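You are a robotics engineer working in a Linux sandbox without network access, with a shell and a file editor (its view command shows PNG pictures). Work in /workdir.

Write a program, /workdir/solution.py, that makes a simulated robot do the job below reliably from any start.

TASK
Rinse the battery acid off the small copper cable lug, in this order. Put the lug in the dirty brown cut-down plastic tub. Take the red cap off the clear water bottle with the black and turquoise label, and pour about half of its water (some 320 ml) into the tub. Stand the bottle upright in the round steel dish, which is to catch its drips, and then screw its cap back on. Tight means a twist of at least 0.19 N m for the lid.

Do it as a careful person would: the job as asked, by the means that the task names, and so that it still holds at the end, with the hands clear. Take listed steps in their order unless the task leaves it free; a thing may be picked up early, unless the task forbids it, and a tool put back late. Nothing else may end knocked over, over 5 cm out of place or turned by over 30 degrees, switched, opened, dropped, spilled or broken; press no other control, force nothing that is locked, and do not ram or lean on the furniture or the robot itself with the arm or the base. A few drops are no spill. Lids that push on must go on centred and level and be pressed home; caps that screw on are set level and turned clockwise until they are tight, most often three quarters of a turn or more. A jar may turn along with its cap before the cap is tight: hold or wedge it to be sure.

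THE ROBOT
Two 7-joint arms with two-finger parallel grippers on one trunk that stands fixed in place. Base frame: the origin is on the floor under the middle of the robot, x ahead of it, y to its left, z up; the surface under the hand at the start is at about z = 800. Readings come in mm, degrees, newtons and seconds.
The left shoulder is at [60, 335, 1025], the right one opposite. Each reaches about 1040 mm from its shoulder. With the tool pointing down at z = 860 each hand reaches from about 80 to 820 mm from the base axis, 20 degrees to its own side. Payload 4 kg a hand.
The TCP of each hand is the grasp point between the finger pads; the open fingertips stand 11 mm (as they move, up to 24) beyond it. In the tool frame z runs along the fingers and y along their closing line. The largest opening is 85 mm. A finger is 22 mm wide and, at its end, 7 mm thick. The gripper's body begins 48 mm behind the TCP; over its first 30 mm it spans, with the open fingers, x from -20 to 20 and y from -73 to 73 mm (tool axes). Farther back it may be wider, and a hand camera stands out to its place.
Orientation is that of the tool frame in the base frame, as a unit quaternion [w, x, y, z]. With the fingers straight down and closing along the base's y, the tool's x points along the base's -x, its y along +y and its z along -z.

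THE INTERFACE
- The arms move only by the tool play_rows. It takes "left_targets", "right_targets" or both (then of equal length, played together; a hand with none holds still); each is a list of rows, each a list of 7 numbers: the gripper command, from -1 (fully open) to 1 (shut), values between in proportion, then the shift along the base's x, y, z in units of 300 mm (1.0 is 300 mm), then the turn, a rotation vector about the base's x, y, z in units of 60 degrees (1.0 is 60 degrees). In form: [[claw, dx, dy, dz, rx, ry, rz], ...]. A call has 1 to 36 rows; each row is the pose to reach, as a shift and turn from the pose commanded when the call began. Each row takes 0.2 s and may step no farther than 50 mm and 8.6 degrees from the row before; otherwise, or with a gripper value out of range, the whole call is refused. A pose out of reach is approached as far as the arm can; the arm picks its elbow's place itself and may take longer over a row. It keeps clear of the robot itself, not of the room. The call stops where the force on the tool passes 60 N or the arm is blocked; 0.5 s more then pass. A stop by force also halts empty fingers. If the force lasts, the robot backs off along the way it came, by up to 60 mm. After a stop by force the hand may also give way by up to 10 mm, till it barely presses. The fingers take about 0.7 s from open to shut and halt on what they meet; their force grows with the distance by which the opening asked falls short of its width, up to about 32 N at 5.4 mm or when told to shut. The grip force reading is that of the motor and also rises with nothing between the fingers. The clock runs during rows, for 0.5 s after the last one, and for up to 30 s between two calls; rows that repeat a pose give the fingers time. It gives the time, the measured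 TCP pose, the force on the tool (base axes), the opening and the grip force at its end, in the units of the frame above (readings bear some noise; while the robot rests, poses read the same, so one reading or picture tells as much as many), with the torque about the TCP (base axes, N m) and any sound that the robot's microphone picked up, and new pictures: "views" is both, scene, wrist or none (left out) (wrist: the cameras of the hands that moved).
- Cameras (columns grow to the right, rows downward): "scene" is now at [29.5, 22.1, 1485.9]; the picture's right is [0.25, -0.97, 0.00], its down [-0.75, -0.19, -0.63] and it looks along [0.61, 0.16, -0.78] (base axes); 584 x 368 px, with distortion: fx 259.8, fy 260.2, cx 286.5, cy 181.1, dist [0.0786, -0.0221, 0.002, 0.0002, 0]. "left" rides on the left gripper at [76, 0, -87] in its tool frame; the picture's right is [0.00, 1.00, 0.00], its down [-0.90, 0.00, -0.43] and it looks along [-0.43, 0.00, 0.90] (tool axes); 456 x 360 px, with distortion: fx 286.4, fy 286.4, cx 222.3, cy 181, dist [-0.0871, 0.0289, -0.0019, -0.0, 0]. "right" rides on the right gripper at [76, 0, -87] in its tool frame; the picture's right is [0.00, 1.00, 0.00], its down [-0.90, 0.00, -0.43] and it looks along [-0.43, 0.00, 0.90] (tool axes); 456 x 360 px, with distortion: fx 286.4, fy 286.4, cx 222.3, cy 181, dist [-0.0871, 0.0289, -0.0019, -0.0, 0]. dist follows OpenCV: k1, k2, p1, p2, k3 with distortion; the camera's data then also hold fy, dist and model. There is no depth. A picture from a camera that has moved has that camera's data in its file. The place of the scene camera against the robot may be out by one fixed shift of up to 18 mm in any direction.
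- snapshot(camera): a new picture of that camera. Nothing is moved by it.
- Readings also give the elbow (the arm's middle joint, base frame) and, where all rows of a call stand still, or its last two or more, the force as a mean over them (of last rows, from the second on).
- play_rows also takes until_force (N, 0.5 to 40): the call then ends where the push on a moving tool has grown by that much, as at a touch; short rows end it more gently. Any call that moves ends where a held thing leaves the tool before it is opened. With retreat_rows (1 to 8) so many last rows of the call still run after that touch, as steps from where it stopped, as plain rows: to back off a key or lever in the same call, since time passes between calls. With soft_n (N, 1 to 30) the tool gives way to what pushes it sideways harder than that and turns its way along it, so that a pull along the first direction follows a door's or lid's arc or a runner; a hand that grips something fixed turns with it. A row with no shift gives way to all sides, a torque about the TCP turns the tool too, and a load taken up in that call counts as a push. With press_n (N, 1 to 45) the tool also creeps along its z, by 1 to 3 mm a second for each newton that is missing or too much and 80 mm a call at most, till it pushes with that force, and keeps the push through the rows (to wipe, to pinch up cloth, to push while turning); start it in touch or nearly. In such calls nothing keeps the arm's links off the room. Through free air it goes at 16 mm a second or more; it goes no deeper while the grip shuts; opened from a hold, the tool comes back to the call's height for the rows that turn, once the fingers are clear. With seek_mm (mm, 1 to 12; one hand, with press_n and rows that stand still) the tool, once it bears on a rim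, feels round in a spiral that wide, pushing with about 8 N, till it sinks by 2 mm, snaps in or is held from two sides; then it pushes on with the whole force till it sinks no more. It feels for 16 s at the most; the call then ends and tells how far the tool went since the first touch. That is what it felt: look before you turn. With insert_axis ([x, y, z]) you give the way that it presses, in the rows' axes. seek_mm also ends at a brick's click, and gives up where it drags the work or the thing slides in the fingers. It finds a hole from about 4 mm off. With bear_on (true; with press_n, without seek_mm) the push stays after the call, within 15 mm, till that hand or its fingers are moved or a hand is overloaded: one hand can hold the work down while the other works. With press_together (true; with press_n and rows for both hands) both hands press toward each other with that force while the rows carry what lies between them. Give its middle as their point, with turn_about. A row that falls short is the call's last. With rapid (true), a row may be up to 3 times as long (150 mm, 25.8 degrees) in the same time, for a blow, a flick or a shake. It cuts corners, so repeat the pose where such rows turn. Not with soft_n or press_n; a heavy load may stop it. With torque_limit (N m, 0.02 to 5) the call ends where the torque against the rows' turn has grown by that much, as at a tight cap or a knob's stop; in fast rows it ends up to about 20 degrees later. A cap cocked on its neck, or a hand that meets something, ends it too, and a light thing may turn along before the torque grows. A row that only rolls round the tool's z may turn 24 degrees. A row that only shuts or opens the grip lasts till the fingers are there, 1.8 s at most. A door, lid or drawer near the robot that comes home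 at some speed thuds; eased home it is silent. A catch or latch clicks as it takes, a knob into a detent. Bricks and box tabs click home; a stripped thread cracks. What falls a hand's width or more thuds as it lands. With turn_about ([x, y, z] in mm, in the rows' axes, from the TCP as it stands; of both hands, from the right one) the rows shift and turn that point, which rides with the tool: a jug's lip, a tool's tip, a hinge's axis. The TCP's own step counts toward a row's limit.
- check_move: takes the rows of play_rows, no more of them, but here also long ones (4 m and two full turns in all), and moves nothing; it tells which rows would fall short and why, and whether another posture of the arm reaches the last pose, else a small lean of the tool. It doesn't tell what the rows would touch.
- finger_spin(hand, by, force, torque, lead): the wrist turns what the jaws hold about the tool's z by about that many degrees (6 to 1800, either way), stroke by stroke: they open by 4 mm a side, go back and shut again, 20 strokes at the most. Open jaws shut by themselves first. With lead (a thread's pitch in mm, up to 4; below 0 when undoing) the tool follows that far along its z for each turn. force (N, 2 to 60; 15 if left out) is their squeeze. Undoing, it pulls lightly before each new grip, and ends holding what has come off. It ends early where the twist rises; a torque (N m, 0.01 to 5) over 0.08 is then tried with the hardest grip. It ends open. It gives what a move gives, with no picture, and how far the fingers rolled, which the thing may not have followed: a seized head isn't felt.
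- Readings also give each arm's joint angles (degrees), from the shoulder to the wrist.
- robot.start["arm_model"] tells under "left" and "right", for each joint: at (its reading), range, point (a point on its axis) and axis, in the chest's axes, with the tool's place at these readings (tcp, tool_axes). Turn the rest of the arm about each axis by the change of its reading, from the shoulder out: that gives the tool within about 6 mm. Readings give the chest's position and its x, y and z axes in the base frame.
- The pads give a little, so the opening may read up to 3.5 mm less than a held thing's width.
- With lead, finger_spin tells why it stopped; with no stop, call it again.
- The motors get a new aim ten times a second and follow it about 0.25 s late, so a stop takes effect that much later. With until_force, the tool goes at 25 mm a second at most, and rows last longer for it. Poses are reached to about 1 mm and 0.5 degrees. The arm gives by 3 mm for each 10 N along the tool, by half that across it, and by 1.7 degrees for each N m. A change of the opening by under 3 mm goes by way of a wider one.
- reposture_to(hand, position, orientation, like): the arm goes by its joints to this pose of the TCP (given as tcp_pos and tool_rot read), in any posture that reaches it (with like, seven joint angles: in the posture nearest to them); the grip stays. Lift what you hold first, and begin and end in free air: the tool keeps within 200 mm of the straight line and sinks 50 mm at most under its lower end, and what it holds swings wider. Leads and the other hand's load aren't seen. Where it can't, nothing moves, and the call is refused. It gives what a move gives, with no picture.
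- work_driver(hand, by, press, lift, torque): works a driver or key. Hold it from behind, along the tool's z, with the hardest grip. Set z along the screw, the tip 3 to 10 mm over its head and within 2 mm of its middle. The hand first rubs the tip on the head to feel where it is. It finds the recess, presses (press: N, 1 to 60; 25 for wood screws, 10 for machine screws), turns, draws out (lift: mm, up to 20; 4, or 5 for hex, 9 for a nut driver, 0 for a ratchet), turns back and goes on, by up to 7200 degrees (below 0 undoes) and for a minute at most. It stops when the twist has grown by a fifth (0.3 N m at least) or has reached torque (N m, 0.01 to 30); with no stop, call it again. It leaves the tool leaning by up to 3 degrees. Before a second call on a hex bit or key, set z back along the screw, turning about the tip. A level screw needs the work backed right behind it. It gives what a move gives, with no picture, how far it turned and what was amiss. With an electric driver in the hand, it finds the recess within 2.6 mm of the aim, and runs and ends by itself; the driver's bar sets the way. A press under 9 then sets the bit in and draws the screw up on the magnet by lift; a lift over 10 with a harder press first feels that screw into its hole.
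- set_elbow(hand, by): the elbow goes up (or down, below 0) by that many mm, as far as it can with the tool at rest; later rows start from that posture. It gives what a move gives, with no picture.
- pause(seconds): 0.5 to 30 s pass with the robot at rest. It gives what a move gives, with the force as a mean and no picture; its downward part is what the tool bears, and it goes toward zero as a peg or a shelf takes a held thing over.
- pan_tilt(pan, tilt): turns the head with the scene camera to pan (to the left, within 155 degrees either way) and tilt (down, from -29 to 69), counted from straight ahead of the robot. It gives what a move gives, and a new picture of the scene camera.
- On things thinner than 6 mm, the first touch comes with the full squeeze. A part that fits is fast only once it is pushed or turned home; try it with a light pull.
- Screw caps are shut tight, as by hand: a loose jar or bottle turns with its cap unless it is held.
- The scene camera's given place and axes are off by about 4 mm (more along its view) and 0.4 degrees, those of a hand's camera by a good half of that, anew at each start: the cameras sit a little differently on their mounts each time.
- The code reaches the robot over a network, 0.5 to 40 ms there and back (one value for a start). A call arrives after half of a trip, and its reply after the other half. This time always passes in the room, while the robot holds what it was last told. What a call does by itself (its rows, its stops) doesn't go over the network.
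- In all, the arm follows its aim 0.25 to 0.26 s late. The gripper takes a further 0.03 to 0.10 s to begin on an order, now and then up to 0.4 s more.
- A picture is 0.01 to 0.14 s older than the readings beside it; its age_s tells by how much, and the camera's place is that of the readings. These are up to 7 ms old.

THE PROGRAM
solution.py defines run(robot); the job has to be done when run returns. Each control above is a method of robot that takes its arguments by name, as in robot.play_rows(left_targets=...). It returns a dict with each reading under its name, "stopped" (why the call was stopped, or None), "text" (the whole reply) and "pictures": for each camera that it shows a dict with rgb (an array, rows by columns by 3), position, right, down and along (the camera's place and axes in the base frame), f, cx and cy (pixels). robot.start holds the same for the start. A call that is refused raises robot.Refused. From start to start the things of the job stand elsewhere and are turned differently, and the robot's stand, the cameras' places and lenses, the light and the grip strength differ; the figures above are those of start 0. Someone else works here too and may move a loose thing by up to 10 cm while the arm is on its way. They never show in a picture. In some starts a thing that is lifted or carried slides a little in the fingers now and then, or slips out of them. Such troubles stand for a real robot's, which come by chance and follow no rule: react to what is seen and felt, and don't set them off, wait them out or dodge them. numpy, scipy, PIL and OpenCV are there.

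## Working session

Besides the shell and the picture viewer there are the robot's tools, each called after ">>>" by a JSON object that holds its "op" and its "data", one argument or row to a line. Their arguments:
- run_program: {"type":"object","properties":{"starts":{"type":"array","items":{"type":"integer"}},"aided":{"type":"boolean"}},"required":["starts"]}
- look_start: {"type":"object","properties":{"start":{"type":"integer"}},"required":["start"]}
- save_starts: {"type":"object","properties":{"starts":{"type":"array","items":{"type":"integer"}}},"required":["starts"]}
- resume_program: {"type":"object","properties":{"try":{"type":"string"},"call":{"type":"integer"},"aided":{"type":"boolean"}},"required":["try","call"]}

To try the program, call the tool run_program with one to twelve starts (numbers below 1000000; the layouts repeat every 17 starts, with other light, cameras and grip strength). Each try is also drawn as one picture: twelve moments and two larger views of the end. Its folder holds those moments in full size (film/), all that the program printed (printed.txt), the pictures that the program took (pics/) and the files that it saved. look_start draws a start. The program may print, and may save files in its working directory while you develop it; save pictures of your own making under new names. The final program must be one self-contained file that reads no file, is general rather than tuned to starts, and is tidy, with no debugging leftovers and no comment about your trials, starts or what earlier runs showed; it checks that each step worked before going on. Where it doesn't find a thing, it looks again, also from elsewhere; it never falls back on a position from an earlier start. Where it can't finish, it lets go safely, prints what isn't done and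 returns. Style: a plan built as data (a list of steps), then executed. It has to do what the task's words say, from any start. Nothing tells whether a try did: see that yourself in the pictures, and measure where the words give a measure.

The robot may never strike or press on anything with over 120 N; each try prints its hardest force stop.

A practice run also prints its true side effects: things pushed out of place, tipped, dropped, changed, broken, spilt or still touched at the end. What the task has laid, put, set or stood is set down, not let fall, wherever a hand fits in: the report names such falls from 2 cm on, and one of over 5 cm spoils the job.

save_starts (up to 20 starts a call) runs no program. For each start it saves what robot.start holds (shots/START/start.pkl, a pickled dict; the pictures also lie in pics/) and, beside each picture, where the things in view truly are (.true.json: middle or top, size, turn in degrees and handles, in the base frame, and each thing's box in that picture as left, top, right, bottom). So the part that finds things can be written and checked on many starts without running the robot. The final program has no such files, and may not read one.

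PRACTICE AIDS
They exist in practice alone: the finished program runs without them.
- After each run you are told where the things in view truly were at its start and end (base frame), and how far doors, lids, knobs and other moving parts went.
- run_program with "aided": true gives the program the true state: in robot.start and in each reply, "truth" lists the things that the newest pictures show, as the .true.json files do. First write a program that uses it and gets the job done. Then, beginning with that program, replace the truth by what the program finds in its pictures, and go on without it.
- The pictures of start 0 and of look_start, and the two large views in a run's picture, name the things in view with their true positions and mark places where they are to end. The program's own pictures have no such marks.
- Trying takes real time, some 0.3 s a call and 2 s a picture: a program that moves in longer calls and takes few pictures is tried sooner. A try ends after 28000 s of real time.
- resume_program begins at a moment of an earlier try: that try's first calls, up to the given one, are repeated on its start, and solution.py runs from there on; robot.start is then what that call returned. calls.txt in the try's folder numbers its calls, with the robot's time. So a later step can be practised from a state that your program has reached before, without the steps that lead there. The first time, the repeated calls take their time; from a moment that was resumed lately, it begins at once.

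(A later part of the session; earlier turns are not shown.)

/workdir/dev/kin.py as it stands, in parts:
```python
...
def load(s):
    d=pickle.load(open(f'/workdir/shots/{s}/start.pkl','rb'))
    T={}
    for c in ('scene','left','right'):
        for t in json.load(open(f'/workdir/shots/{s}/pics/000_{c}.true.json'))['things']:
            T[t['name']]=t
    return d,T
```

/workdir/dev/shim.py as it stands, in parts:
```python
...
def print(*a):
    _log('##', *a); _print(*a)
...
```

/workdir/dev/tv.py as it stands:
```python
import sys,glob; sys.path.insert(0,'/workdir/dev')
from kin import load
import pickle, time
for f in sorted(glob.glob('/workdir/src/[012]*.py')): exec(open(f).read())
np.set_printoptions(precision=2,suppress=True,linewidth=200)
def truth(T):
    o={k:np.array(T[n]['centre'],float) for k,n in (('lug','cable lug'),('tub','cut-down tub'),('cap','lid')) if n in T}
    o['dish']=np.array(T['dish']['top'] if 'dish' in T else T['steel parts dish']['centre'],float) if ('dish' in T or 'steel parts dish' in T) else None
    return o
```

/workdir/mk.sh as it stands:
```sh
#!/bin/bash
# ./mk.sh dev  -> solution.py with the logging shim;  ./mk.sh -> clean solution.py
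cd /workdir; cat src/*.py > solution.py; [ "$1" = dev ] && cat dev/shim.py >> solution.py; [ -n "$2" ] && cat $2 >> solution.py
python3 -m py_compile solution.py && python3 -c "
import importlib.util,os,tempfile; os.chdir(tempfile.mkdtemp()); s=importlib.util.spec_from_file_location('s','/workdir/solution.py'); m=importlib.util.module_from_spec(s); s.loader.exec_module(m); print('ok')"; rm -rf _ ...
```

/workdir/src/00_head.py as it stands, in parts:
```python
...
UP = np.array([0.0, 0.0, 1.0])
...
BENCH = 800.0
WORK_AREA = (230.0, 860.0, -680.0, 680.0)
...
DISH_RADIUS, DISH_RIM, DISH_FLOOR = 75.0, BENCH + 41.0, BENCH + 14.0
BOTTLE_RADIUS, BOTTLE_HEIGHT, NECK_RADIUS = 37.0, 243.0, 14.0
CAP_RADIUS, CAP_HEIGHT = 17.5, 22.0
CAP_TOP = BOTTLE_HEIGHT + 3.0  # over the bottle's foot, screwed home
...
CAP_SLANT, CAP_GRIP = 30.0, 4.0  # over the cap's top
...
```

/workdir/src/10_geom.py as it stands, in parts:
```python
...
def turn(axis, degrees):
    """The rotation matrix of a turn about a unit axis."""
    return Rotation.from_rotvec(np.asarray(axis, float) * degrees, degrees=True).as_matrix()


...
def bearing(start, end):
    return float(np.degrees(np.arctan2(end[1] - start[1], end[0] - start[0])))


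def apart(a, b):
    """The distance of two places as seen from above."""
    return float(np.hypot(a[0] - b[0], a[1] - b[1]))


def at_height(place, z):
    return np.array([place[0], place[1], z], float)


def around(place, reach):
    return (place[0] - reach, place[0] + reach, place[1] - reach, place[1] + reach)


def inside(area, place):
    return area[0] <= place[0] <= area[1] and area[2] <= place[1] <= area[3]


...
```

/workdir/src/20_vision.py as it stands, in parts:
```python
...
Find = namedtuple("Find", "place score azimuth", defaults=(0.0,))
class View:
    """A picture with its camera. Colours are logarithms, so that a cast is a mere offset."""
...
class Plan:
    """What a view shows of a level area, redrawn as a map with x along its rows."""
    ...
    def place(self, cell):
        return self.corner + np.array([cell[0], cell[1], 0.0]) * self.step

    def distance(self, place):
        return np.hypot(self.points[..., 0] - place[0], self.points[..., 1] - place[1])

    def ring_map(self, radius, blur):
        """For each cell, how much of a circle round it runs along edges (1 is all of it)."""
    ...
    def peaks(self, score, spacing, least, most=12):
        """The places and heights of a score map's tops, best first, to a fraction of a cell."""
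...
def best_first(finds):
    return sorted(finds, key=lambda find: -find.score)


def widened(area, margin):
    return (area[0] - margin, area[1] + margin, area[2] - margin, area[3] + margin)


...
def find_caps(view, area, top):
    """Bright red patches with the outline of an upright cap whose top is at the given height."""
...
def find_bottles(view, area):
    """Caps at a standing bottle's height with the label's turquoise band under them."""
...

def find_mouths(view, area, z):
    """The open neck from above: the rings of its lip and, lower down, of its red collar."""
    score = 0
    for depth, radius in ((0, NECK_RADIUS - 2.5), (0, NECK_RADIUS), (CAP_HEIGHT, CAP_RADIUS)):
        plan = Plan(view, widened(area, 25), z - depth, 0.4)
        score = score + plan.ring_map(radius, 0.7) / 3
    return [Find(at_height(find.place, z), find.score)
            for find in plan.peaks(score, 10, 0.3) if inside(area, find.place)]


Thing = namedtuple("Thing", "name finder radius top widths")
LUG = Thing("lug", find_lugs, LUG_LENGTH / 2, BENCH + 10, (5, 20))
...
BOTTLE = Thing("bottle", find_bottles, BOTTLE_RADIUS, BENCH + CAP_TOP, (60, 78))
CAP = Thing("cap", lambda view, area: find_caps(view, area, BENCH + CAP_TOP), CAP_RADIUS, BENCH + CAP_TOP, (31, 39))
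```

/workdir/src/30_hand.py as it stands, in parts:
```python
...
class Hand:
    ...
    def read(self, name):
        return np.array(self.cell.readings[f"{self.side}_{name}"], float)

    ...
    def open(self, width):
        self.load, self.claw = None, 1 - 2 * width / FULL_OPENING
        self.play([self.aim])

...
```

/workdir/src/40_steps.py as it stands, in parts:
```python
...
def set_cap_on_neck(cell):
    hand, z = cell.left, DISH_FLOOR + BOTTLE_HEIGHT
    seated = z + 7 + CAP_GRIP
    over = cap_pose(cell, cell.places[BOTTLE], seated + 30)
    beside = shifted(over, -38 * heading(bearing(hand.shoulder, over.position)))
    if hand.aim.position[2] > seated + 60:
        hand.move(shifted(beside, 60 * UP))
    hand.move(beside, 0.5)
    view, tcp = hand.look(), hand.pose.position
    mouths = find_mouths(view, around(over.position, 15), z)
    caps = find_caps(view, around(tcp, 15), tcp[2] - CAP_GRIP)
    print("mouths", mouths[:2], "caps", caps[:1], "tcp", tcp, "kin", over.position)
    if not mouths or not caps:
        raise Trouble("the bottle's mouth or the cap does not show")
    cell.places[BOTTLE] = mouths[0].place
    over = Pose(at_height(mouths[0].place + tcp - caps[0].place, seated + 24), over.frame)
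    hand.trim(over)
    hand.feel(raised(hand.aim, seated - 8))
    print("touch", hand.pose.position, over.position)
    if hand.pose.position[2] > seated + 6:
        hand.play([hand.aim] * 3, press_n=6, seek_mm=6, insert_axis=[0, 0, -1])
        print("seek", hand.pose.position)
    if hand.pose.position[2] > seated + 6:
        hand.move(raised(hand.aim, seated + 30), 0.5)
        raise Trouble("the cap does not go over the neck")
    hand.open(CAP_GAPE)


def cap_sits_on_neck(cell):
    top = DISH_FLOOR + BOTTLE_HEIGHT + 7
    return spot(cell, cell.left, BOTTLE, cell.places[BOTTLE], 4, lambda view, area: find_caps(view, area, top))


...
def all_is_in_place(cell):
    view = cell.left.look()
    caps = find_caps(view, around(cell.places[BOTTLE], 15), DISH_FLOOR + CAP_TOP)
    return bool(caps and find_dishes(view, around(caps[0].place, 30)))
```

View /workdir/view/a.png

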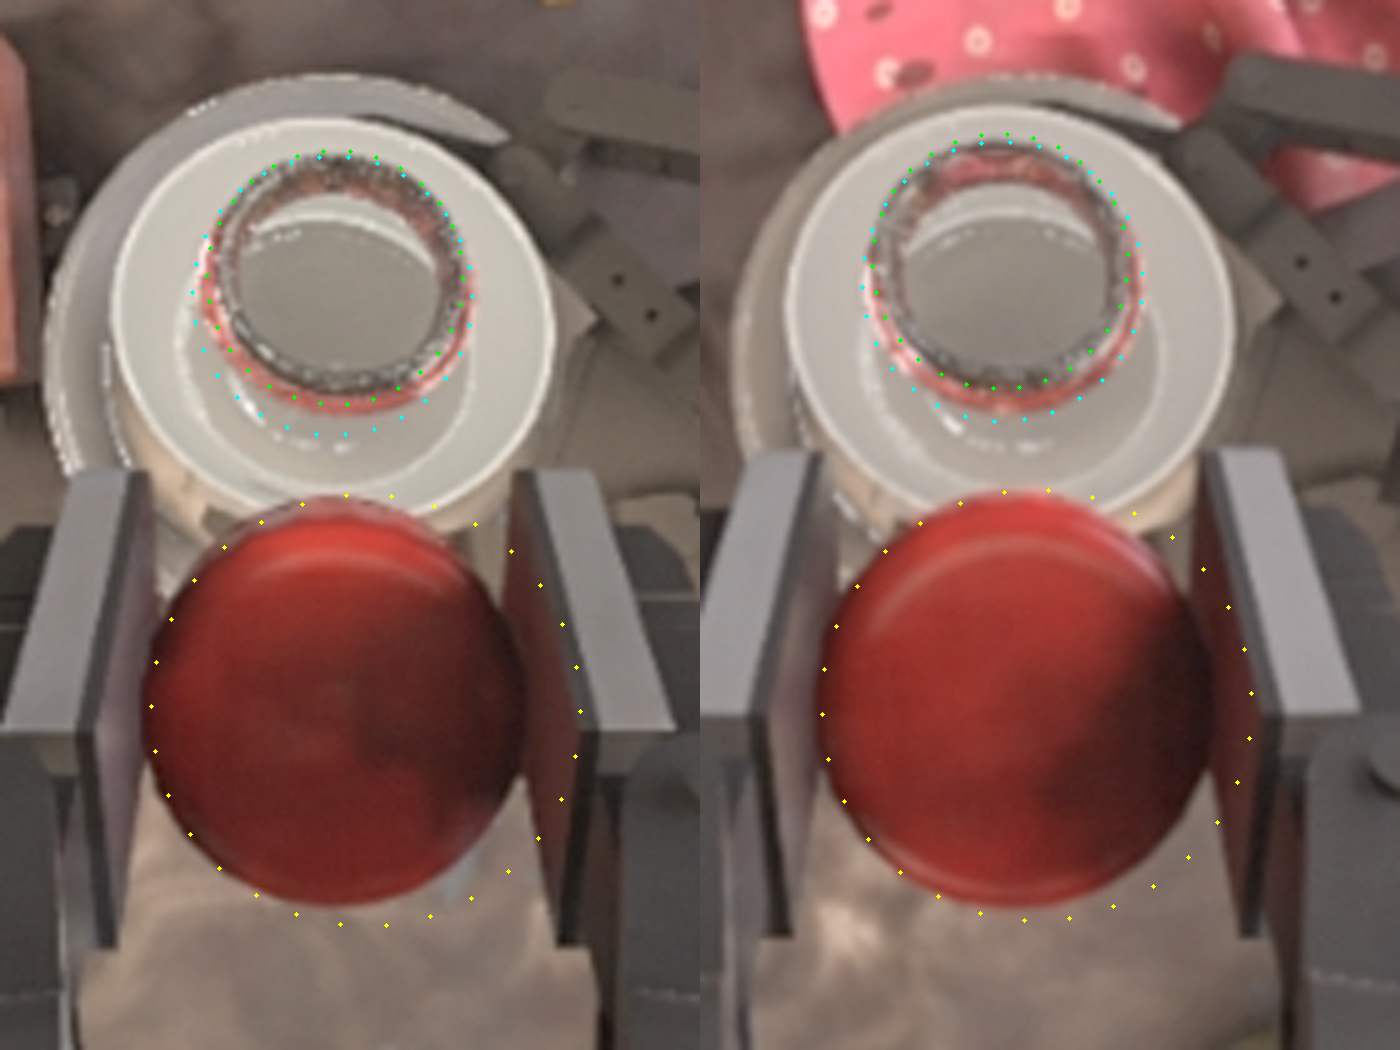

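```bash
cd /workdir; cat > /tmp/a.py <<'E'
exec(open('/workdir/dev/tv.py').read())
for f in sorted(glob.glob('/workdir/runs/005*/snap*left*')+glob.glob('/workdir/runs/004*/snap*left*')):
    d=pickle.load(open(f,'rb')); v=View(d['pic']); tcp=np.array(d['state']['left_tcp_pos'])
    if any(k in f for k in('seek','touch','dish')): continue
    lid=d['truth']['lid']; top=lid['foot_top_z'][1]; p=at_height(lid['centre'],top)
    if 'open' in f: p[2]=top=tcp[2]-4
    plan=Plan(v,around(p,32),top,0.3)
    best=[]
    for r in np.arange(14,18.1,0.25):
        pk=[k for k in plan.peaks(plan.ring_map(r,0.5),10,0.2) if apart(k.place,p)<8]
        if pk: best.append((pk[0].score,r,pk[0].place))
    s,r,q=max(best,key=lambda b:b[0])
    w,x,y,z=d['state']['left_tool_rot']; R=Rotation.from_quat([x,y,z,w]).as_matrix(); az=bearing((0,0),R[:,2])
    c=find_caps(v,around(p,15),top)
    print(f[-32:],'range %.0f az %.0f r %.2f s %.2f'%(v.position[2]-top,az,r,s),'ring err',(turn(UP,-az)@(q-p))[:2],'ring-tcp',(turn(UP,-az)@(q-tcp))[:2],'caps err',c and (turn(UP,-az)@(c[0].place-p))[:2])
E
python3 /tmp/a.py
```

```text
004_start0/snap_000_left_cap.pkl range 198 az -46 r 16.75 s 0.91 ring err [1.79 2.07] ring-tcp [-0.41  3.1 ] caps err [0.83 3.49]
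04_start0/snap_001_left_cap2.pkl range 118 az -45 r 16.00 s 0.85 ring err [2.14 1.44] ring-tcp [1.71 2.14] caps err [ 2.17 -0.58]
04_start0/snap_002_left_pull.pkl range 117 az 53 r 15.75 s 0.80 ring err [2.29 0.17] ring-tcp [1.93 0.15] caps err [3.19 1.68]
04_start0/snap_003_left_pull.pkl range 116 az 55 r 15.50 s 0.81 ring err [2.04 0.95] ring-tcp [4.29 1.05] caps err [3.26 1.88]
04_start0/snap_004_left_pull.pkl range 115 az 55 r 15.50 s 0.81 ring err [2.25 1.13] ring-tcp [2.3  1.05] caps err [3.88 1.68]
04_start0/snap_005_left_lift.pkl range 115 az 55 r 15.50 s 0.84 ring err [2.71 1.13] ring-tcp [2.13 1.08] caps err [4.37 1.74]
4_start0/snap_006_left_aside.pkl range 116 az 5 r 15.75 s 0.86 ring err [2.11 2.11] ring-tcp [1.97 1.62] caps err [1.88 3.3 ]
05_start12/snap_000_left_cap.pkl range 198 az -65 r 16.50 s 0.91 ring err [-1.4  -2.84] ring-tcp [-2.49 -2.34] caps err [-3.   -1.99]
5_start12/snap_001_left_open.pkl range 117 az -66 r 16.50 s 0.86 ring err [-1.47 -2.47] ring-tcp [-2.35 -1.75] caps err [-1.78 -3.97]
_start12/snap_002_left_open2.pkl range 118 az 34 r 16.00 s 0.88 ring err [-0.94 -1.42] ring-tcp [-2.68 -0.95] caps err [-1.27  0.12]
5_start12/snap_003_left_open.pkl range 117 az -65 r 16.00 s 0.84 ring err [ 0.05 -1.39] ring-tcp [-0.89 -1.29] caps err [-0.3  -3.54]
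_start12/snap_004_left_open2.pkl range 118 az 35 r 15.75 s 0.89 ring err [-0.56 -1.32] ring-tcp [-0.68 -0.26] caps err [-0.87  0.75]
5_start12/snap_005_left_open.pkl range 118 az -65 r 16.00 s 0.84 ring err [-0.16 -2.12] ring-tcp [-0.91 -3.75] caps err [-0.2 -4.1]
5_start12/snap_006_left_lift.pkl range 117 az 35 r 15.50 s 0.83 ring err [-1.18 -1.68] ring-tcp [-1.92 -1.17] caps err [ 0.29 -0.54]
tart12/snap_011_left_mouth45.pkl range 118 az -5 r 15.75 s 0.83 ring err [-1.1  -2.43] ring-tcp [-1.83 -2.09] caps err [-1.08 -4.92]
tart12/snap_012_left_mouth28.pkl range 118 az -5 r 15.75 s 0.84 ring err [-1.19 -1.38] ring-tcp [-1.84 -1.94] caps err [-1.45 -3.82]
5_start12/snap_019_left_free.pkl range 118 az -8 r 15.75 s 0.86 ring err [-1.06 -1.71] ring-tcp [-2.23 -2.77] caps err [-1.1 -4.1]
5_start12/snap_020_left_free.pkl range 118 az -51 r 15.75 s 0.86 ring err [-0.72 -1.63] ring-tcp [ 0.02 -4.04] caps err [-1.07 -3.8 ]
5_start12/snap_021_left_free.pkl range 117 az -50 r 15.75 s 0.86 ring err [ 0.5  -1.91] ring-tcp [ 0.8  -4.51] caps err [0.25 0.22]
_start12/snap_022_left_tight.pkl range 118 az -45 r 16.00 s 0.77 ring err [-0.42 -1.78] ring-tcp [-3.53 -2.47] caps err [-1.23 -3.73]
_start12/snap_023_left_tight.pkl range 118 az -58 r 16.00 s 0.74 ring err [-0.38 -2.35] ring-tcp [-2.77 -2.37] caps err [-0.81 -4.34]
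005_start4/snap_000_left_cap.pkl range 197 az -58 r 16.50 s 0.92 ring err [-0.39  0.14] ring-tcp [-1.65 -0.72] caps err [-1.69  0.93]
05_start4/snap_001_left_open.pkl range 118 az -58 r 16.50 s 0.86 ring err [ 0.03 -0.44] ring-tcp [-0.84  0.24] caps err [ 0.05 -1.89]
5_start4/snap_002_left_open2.pkl range 118 az 42 r 16.25 s 0.89 ring err [0.05 1.16] ring-tcp [0.33 1.31] caps err [-0.19  2.67]
05_start4/snap_003_left_open.pkl range 118 az -58 r 16.25 s 0.87 ring err [-0.07 -0.66] ring-tcp [0.72 0.02] caps err [ 0.13 -2.14]
5_start4/snap_004_left_open2.pkl range 118 az 42 r 16.25 s 0.89 ring err [0.1 1.6] ring-tcp [1.17 1.3 ] caps err [0.5  2.85]
05_start4/snap_005_left_open.pkl range 118 az -58 r 16.25 s 0.86 ring err [-0.1   0.23] ring-tcp [0.98 0.26] caps err [-0.18 -1.44]
05_start4/snap_006_left_lift.pkl range 119 az 42 r 16.00 s 0.81 ring err [0.39 0.78] ring-tcp [0.05 0.55] caps err [1.49 1.3 ]
start4/snap_011_left_mouth45.pkl range 116 az -21 r 16.25 s 0.80 ring err [-0.17  0.21] ring-tcp [-1.49  0.03] caps err [-0.27 -1.66]
start4/snap_012_left_mouth28.pkl range 116 az -20 r 16.25 s 0.81 ring err [0.03 0.33] ring-tcp [-1.36  0.03] caps err [ 0.03 -1.54]
05_start4/snap_019_left_free.pkl range 116 az -22 r 16.25 s 0.85 ring err [-0.57 -0.76] ring-tcp [-2.03  0.5 ] caps err [-0.94 -2.61]
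05_start4/snap_020_left_free.pkl range 115 az -66 r 16.25 s 0.87 ring err [ 0.6  -0.57] ring-tcp [-2.1  -1.23] caps err [ 0.17 -2.16]
05_start4/snap_021_left_free.pkl range 115 az -66 r 16.25 s 0.88 ring err [ 0.72 -0.63] ring-tcp [-1.81 -1.92] caps err [ 1.54 -1.07]
5_start4/snap_022_left_tight.pkl range 116 az -59 r 16.25 s 0.76 ring err [ 0.16 -1.09] ring-tcp [-0.19 -0.88] caps err [-0.15 -2.36]
5_start4/snap_023_left_tight.pkl range 116 az -71 r 14.50 s 0.81 ring err [-2.   -0.95] ring-tcp [-1.87 -0.58] caps err [ 0.18 -2.05]
```

```bash
cd /workdir; python3 - <<'E'
p='/workdir/src/20_vision.py'; s=open(p).read()
i=s.index('def find_mouths'); j=s.index('Thing = namedtuple')
s=s[:i]+'''def find_cap_tops(view, area, top=BENCH + CAP_TOP):
    """Caps seen from close above, placed by the round edge of their tops."""
    found = []
    for cap in find_caps(view, area, top):
        plan = Plan(view, around(cap.place, 30), top, 0.3)
        edge = np.max([plan.ring_map(CAP_RADIUS + more, 0.5) for more in (-1, -0.5, 0, 0.5)], axis=0)
        found += plan.peaks(edge * (plan.distance(cap.place) < 8), 10, 0.45, 1)
    return best_first(found)


def find_mouths(view, area, z):
    """The open neck from close above: a dark or red band on the light ground of the dish."""
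    plan = Plan(view, widened(area, 25), z - CAP_HEIGHT / 2, 0.4)
    green = plan.light - (plan.red - plan.yellow) / 3
    ticks = np.arange(-22, 22.1, plan.step)
    off = np.hypot(ticks[:, None], ticks[None, :]) - NECK_RADIUS
    band, flanks = np.exp(-0.5 * (off / 1.8) ** 2), np.exp(-0.5 * ((np.abs(off) - 5) / 1.5) ** 2)
    contrast = signal.fftconvolve(green, flanks / flanks.sum() - band / band.sum(), mode="same")
    return [Find(at_height(find.place, z), find.score)
            for find in plan.peaks(contrast, 10, 0.15) if inside(area, find.place)]


'''+s[j:]
s=s.replace('CAP = Thing("cap", lambda view, area: find_caps(view, area, BENCH + CAP_TOP), CAP_RADIUS','CAP = Thing("cap", find_cap_tops, CAP_RADIUS')
open(p,'w').write(s)
p='/workdir/src/00_head.py'; s=open(p).read()
s=s.replace('CAP_RADIUS, CAP_HEIGHT = 17.5, 22.0','CAP_RADIUS, CAP_HEIGHT = 16.3, 22.0').replace('37.0, 243.0, 14.0','37.0, 243.0, 13.2')
open(p,'w').write(s)
p='/workdir/src/40_steps.py'; s=open(p).read()
s=s.replace('caps = find_caps(view, around(tcp, 15), tcp[2] - CAP_GRIP)','caps = find_cap_tops(view, around(tcp, 15), tcp[2] - CAP_GRIP)').replace('lambda view, area: find_caps(view, area, top))','lambda view, area: find_cap_tops(view, area, top))').replace('caps = find_caps(view, around(cell.places[BOTTLE], 15)','caps = find_cap_tops(view, around(cell.places[BOTTLE], 15)')
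open(p,'w').write(s)
E
cat > /tmp/a.py <<'E'
exec(open('/workdir/dev/tv.py').read())
for f in sorted(glob.glob('/workdir/runs/005*/snap*mouth*')):
    d=pickle.load(open(f,'rb')); v=View(d['pic']); b=np.array(d['truth']['deionised water bottle']['centre']); tcp=np.array(d['state']['left_tcp_pos'])
    m=find_mouths(v,around(b,15),1057); c=find_cap_tops(v,around(tcp,15),tcp[2]-4)
    print(f[-40:],b,[(x.place[:2]-b[:2],round(x.score,2)) for x in m],[(x.place-tcp,round(x.score,2)) for x in c], 'target', m[0].place+tcp-c[0].place)
bad=0
for s in range(77):
    d,T=load(s); t=truth(T); v=View(d['pictures']['scene']); f=find_bottles(v,WORK_AREA)
    if not f or apart(f[0].place,t['cap'])>45: print(s,f[:2]); bad+=1
print('bad',bad)
E
python3 /tmp/a.py; ./mk.sh dev
```

```text
ns/005_start12/snap_011_left_mouth45.pkl [676. 280. 935.] [(array([-4.26, -0.78]), 0.4)] [(array([-2.01, -1.9 , -4.  ]), 0.82)] target [ 673.75  281.12 1061.  ]
ns/005_start12/snap_012_left_mouth28.pkl [676. 280. 935.] [(array([-4.05, -0.88]), 0.41)] [(array([-1.95, -1.75, -4.  ]), 0.83)] target [ 673.9   280.87 1061.  ]
uns/005_start4/snap_011_left_mouth45.pkl [741.  78. 937.] [(array([-1.07,  1.46]), 0.35)] [(array([-1.87,  0.7 , -4.  ]), 0.79)] target [ 741.8    78.77 1061.  ]
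uns/005_start4/snap_012_left_mouth28.pkl [741.  78. 937.] [(array([-1.31,  1.68]), 0.36)] [(array([-1.7 ,  0.67, -4.  ]), 0.81)] target [ 741.4    79.01 1061.  ]
50 []
bad 1
ok
```

>>> {"op": "run_program", "data": {
  "starts": [0,1,7,9],
  "aided": true
}}

```text
start 0: the program ran to its end; ended at 285 s after 149 calls; force stops 0; side effects: none; picture: runs/009_start0/film.png
truly, at the start (base frame, mm): cable lug middle [548.0, -312.0, 805.0], turned -95.0 degrees; cut-down tub middle [557.0, -84.0, 837.0], turned 81.0 degrees; deionised water bottle middle [430.0, 364.0, 921.0], turned -12.0 degrees; dish top [709.0, 176.0, 814.0], turned -118.0 degrees; lid middle [430.0, 364.0, 1035.0], turned -12.0 degrees
truly, at the end (base frame, mm): cut-down tub middle [557.0, -84.0, 837.0], turned 81.0 degrees; deionised water bottle middle [711.0, 178.0, 935.0], turned -23.0 degrees; lid middle [711.0, 178.0, 1049.0], turned -52.0 degrees; steel parts dish middle [709.0, 176.0, 821.0], turned -118.0 degrees; tester switch middle [718.0, 282.0, 824.0], turned to -17.9 degrees (shut -18.0, open 18.0); spotted rag middle [804.0, -60.0, 807.0], its own corners [[702.0, 50.0, 801.0], [703.0, -157.0, 801.0], [902.0, -148.0, 801.0], [911.0, 28.0, 801.0]], 74% lying open; grease tin middle [900.0, 180.0, 817.0], turned -90.0 degrees; grease brush middle [903.0, 104.0, 803.0], turned 2.0 degrees; taped carton middle [755.0, -187.0, 818.0], turned -89.0 degrees; growler switch middle [916.0, 284.0, 840.0], turned to -17.9 degrees (shut -18.0, open 18.0); new carbon brush middle [720.0, 420.0, 807.0], turned -50.0 degrees; 50 amp fuse link middle [785.0, 430.0, 804.0], turned -108.0 degrees; drive pinion middle [827.0, -268.0, 834.0], slid to -0.0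 (shut 0.0, open 15.0); shift fork middle [817.0, -289.0, 868.0], turned to -0.0 degrees (shut 0.0, open 22.0); new carbon brush middle [720.0, 465.0, 807.0], turned -70.0 degrees; centre plate middle [807.0, -291.0, 839.0], turned to 0.0 degrees (shut 0.0, open 360.0)
truly, parts that move: shift fork turns from 0 (shut) to 22 (open) degrees: -0 at the start, -0 to -0 on the way, -0 at the end; centre plate turns from 0 (shut) to 360 (open) degrees: 0 at the start, 0 to 0 on the way, 0 at the end; drive pinion slides from 0 (shut) to 15 (open) mm: -0 at the start, -0 to -0 on the way, -0 at the end; tester switch turns from -18 (shut) to 18 (open) degrees: -17.9 at the start, -17.9 to -17.9 on the way, -17.9 at the end; growler switch turns from -18 (shut) to 18 (open) degrees: -17.9 at the start, -17.9 to -17.9 on the way, -17.9 at the end
[18s/12] survey True
Tried to put the lug in the tub, but the lug slipped out of the fingers.
copper area 1015.0400000000002
[61s/56] put_lug_in_tub True
[96s/85] hold_bottle True
[136s/150] unscrew_cap True
tilt 84.0 missing 184
tilt 85.5 missing 121
tilt 87.0 missing 37
tilt 87.52999854376002 missing 18
tilt 87.82999854376001 missing 4
tilt 88.12999854376001 missing -43
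About 316 ml are in the tub.
[196s/443] pour True
[212s/480] stand_bottle_in_dish True
mouths [Find(place=array([ 709.9,  178.8, 1057. ]), score=0.33984421754620703, azimuth=0.0)] caps [Find(place=array([ 673.7,  185.7, 1093. ]), score=0.8173210926896362, azimuth=0.0)] tcp [ 673.   185.4 1097. ] kin [ 710.3  176.9 1098. ]
touch [ 709.1  180.  1083.3] [ 709.2  178.5 1092. ]
seek [ 709.8  176.2 1067.9]
[230s/519] set_cap_on_neck True
turned 100.08394853359619 False [0.  0.1 0.1]
turned 199.93693933403677 False [ 0.  -0.1  0. ]
turned 264.9640246857536 True [-0.1  0.  -0.2]
    [ 0.  -0.   0.1]
    [-0.1  0.   0.3]
    [-0.1  0.1  0.3]
    [0.  0.1 0.4]
    [0.  0.2 0.8]
[276s/602] screw_cap_tight True
[285s/616] clear_hands True
The job is done.

start 1: the program ran to its end; ended at 96 s after 60 calls; force stops 0; side effects: none; picture: runs/009_start1/film.png
truly, at the start (base frame, mm): cable lug middle [524.0, -418.0, 805.0], turned 21.0 degrees; cut-down tub middle [494.0, -293.0, 837.0], turned -27.0 degrees; deionised water bottle middle [354.0, 43.0, 921.0], turned 144.0 degrees; dish top [628.0, 137.0, 814.0], turned 114.0 degrees; lid middle [354.0, 43.0, 1035.0], turned 144.0 degrees
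truly, at the end (base frame, mm): cable lug middle [523.0, -409.0, 805.0], turned 27.0 degrees; cut-down tub middle [494.0, -293.0, 837.0], turned -27.0 degrees; deionised water bottle middle [354.0, 43.0, 921.0], turned 144.0 degrees; dish top [628.0, 137.0, 814.0], turned 114.0 degrees; scrap of emery cloth middle [662.0, -415.0, 806.0], its own corners [[646.0, -372.0, 805.0], [642.0, -457.0, 807.0], [679.0, -458.0, 806.0], [682.0, -374.0, 807.0]], 94% lying open; carbon brush middle [690.0, -472.0, 811.0], turned 10.0 degrees; solenoid plunger middle [721.0, -405.0, 813.0], turned -80.0 degrees; starter armature middle [741.0, -310.0, 834.0], turned -131.0 degrees; keeper sleeve middle [708.0, -548.0, 813.0], turned -90.0 degrees; brush holder middle [758.0, -490.0, 810.0], turned -70.0 degrees; shaft cap middle [784.0, -420.0, 811.0], turned -90.0 degrees; centre plate middle [757.0, -291.0, 839.0], turned to 0.0 degrees (shut 0.0, open 360.0); shift fork middle [767.0, -289.0, 868.0], turned to -0.0 degrees (shut 0.0, open 22.0); taped carton middle [705.0, -187.0, 818.0], turned -89.0 degrees; drive pinion middle [777.0, -268.0, 834.0], slid to -0.0 (shut 0.0, open 15.0); green screwdriver middle [755.0, -556.0, 814.0], turned -156.0 degrees
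truly, parts that move: shift fork turns from 0 (shut) to 22 (open) degrees: -0 at the start, -0 to -0 on the way, -0 at the end; centre plate turns from 0 (shut) to 360 (open) degrees: 0 at the start, 0 to 0 on the way, 0 at the end; drive pinion slides from 0 (shut) to 15 (open) mm: -0 at the start, -0 to -0 on the way, -0 at the end; spring coil slides from 0 (shut) to 5 (open) mm: 0 at the start, 0 to 0 on the way, 0 at the end
[18s/12] survey True
Tried to put the lug in the tub, but the fingers shut to 0 mm, which is not the lug.
Tried to put the lug in the tub, but the fingers shut to 0 mm, which is not the lug.
Tried to put the lug in the tub, but the fingers shut to 0 mm, which is not the lug.
Tried to put the lug in the tub, but the fingers shut to 0 mm, which is not the lug.
Tried to put the lug in the tub, but the right hand did not get there: stopped in row 3 (right hand): the held thing left the tool; the commanded pose is now the measured one.
Tried to put the lug in the tub, but the fingers shut to 0 mm, which is not the lug.
[96s/80] put_lug_in_tub False
Not done: put the lug in the tub; take hold of the bottle; take the cap off; pour half of the water into the tub; stand the bottle in the dish; set the cap on the neck; screw the cap tight; take the hands away.

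start 7: the program ran to its end; ended at 292 s after 154 calls; force stops 0; side effects: battery water broken; picture: runs/009_start7/film.png
truly, at the start (base frame, mm): cable lug middle [360.0, -52.0, 805.0], turned 112.0 degrees; cut-down tub middle [465.0, -331.0, 837.0], turned 51.0 degrees; deionised water bottle middle [448.0, 395.0, 921.0], turned -172.0 degrees; dish top [623.0, 40.0, 815.0], turned -34.0 degrees; lid middle [448.0, 395.0, 1035.0], turned -172.0 degrees
truly, at the end (base frame, mm): cut-down tub middle [465.0, -331.0, 837.0], turned 51.0 degrees; deionised water bottle middle [623.0, 39.0, 936.0], turned 162.0 degrees; lid middle [621.0, 39.0, 1050.0], turned 131.0 degrees; steel parts dish middle [622.0, 40.0, 822.0], turned -34.0 degrees; taped carton middle [705.0, -187.0, 818.0], turned -89.0 degrees; spotted rag middle [754.0, -60.0, 807.0], its own corners [[652.0, 50.0, 800.0], [653.0, -157.0, 801.0], [852.0, -148.0, 801.0], [861.0, 28.0, 801.0]], 74% lying open; shift fork middle [767.0, -288.0, 868.0], turned to -0.0 degrees (shut 0.0, open 22.0); drive pinion middle [777.0, -267.0, 834.0], slid to -0.0 (shut 0.0, open 15.0); centre plate middle [757.0, -291.0, 839.0], turned to 0.0 degrees (shut 0.0, open 360.0); starter armature middle [741.0, -310.0, 834.0], turned -131.0 degrees; tester switch middle [668.0, 282.0, 824.0], turned to -17.9 degrees (shut -18.0, open 18.0); grease brush middle [853.0, 104.0, 803.0], turned 2.0 degrees; spray head middle [913.0, -238.0, 943.0], turned -104.0 degrees; spray trigger middle [909.0, -253.0, 1037.0], turned to -0.0 degrees (shut 0.0, open 16.0); grease tin middle [850.0, 180.0, 817.0], turned -90.0 degrees; spray bottle middle [914.0, -232.0, 907.0], turned -104.0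 degrees
truly, parts that move: centre plate turns from 0 (shut) to 360 (open) degrees: 0 at the start, 0 to 0 on the way, 0 at the end; shift fork turns from 0 (shut) to 22 (open) degrees: -0 at the start, -0 to -0 on the way, -0 at the end; drive pinion slides from 0 (shut) to 15 (open) mm: -0 at the start, -0 to -0 on the way, -0 at the end; tester switch turns from -18 (shut) to 18 (open) degrees: -17.9 at the start, -17.9 to -17.9 on the way, -17.9 at the end; growler switch turns from -18 (shut) to 18 (open) degrees: -17.9 at the start, -17.9 to -17.9 on the way, -17.9 at the end; spray trigger turns from 0 (shut) to 16 (open) degrees: -0 at the start, -0 to -0 on the way, -0 at the end
[17s/11] survey True
Tried to put the lug in the tub, but the fingers shut to 0 mm, which is not the lug.
Tried to put the lug in the tub, but the right hand did not get there: stopped in row 3 (right hand): the held thing left the tool; the commanded pose is now the measured one.
copper area 623.3600000000001
[62s/56] put_lug_in_tub True
[97s/86] hold_bottle True
[139s/148] unscrew_cap True
tilt 84.0 missing 169
tilt 85.5 missing 109
tilt 87.0 missing 43
tilt 87.61737294306101 missing 9
tilt 87.91737294306101 missing -15
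About 324 ml are in the tub.
[202s/417] pour True
Tried to stand the bottle in the dish, but the dish is not where it was.
[228s/472] stand_bottle_in_dish True
mouths [Find(place=array([ 619.8,   41.5, 1057. ]), score=0.3987780718008907, azimuth=0.0)] caps [Find(place=array([ 585.5,   59.3, 1093.2]), score=0.7787750530789441, azimuth=0.0)] tcp [ 586.4   58.7 1097.2] kin [ 621.5   38.9 1098. ]
touch [ 621.4   40.2 1068. ] [ 620.7   41.  1092. ]
[237s/491] set_cap_on_neck True
turned 100.18237803736648 False [ 0.1 -0.4 -0. ]
turned 200.4218003511669 False [ 0.1 -0.2  0. ]
turned 265.0175931422015 True [ 0.  -0.  -0.3]
    [ 0.  -0.   0.2]
    [-0.   0.1  0.3]
    [ 0.  -0.1  0.3]
    [-0.  -0.   0.4]
    [-0.  -0.   0.5]
[283s/575] screw_cap_tight True
[292s/588] clear_hands True
The job is done.

start 9: the program ran to its end; ended at 322 s after 177 calls; force stops 0; side effects: battery water is still touched; battery water/cap is still touched; picture: runs/009_start9/film.png
truly, at the start (base frame, mm): cable lug middle [475.0, -437.0, 805.0], turned 112.0 degrees; cut-down tub middle [475.0, -130.0, 837.0], turned 58.0 degrees; deionised water bottle middle [491.0, 22.0, 921.0], turned -151.0 degrees; lid middle [491.0, 22.0, 1035.0], turned -151.0 degrees; steel parts dish middle [650.0, 32.0, 822.0], turned 79.0 degrees
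truly, at the end (base frame, mm): cut-down tub middle [475.0, -131.0, 837.0], turned 58.0 degrees; deionised water bottle middle [340.0, -162.0, 1017.0], turned -126.0 degrees; dish top [650.0, 32.0, 815.0], turned 79.0 degrees; lid middle [475.0, 133.0, 1202.0], turned 104.0 degrees; taped carton middle [705.0, -187.0, 818.0], turned -89.0 degrees; steel parts dish middle [650.0, 32.0, 822.0], turned 79.0 degrees; tester switch middle [668.0, 282.0, 824.0], turned to -17.9 degrees (shut -18.0, open 18.0)
truly, parts that move: tester switch turns from -18 (shut) to 18 (open) degrees: -17.9 at the start, -17.9 to -17.9 on the way, -17.9 at the end; shift fork turns from 0 (shut) to 22 (open) degrees: -0 at the start, -0 to -0 on the way, -0 at the end; centre plate turns from 0 (shut) to 360 (open) degrees: 0 at the start, 0 to 0 on the way, 0 at the end; drive pinion slides from 0 (shut) to 15 (open) mm: -0 at the start, -0 to -0 on the way, -0 at the end; growler switch turns from -18 (shut) to 18 (open) degrees: -17.9 at the start, -17.9 to -17.9 on the way, -17.9 at the end
[28s/22] survey True
Tried to put the lug in the tub, but the lug slipped out of the fingers.
copper area 562.5600000000001
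[68s/65] put_lug_in_tub True
[103s/94] hold_bottle True
[144s/157] unscrew_cap True
tilt 84.0 missing 182
tilt 85.5 missing 124
tilt 87.0 missing 54
tilt 87.77755934177952 missing -11
About 295 ml are in the tub.
Tried to pour half of the water into the tub, but the check failed.
Tried to pour half of the water into the tub, but the tub is not where it was.
Tried to pour half of the water into the tub, but the tub is not where it was.
Tried to pour half of the water into the tub, but the tub is not where it was.
Tried to pour half of the water into the tub, but the tub is not where it was.
[322s/679] pour False
Not done: pour half of the water into the tub; stand the bottle in the dish; set the cap on the neck; screw the cap tight; take the hands away.
```

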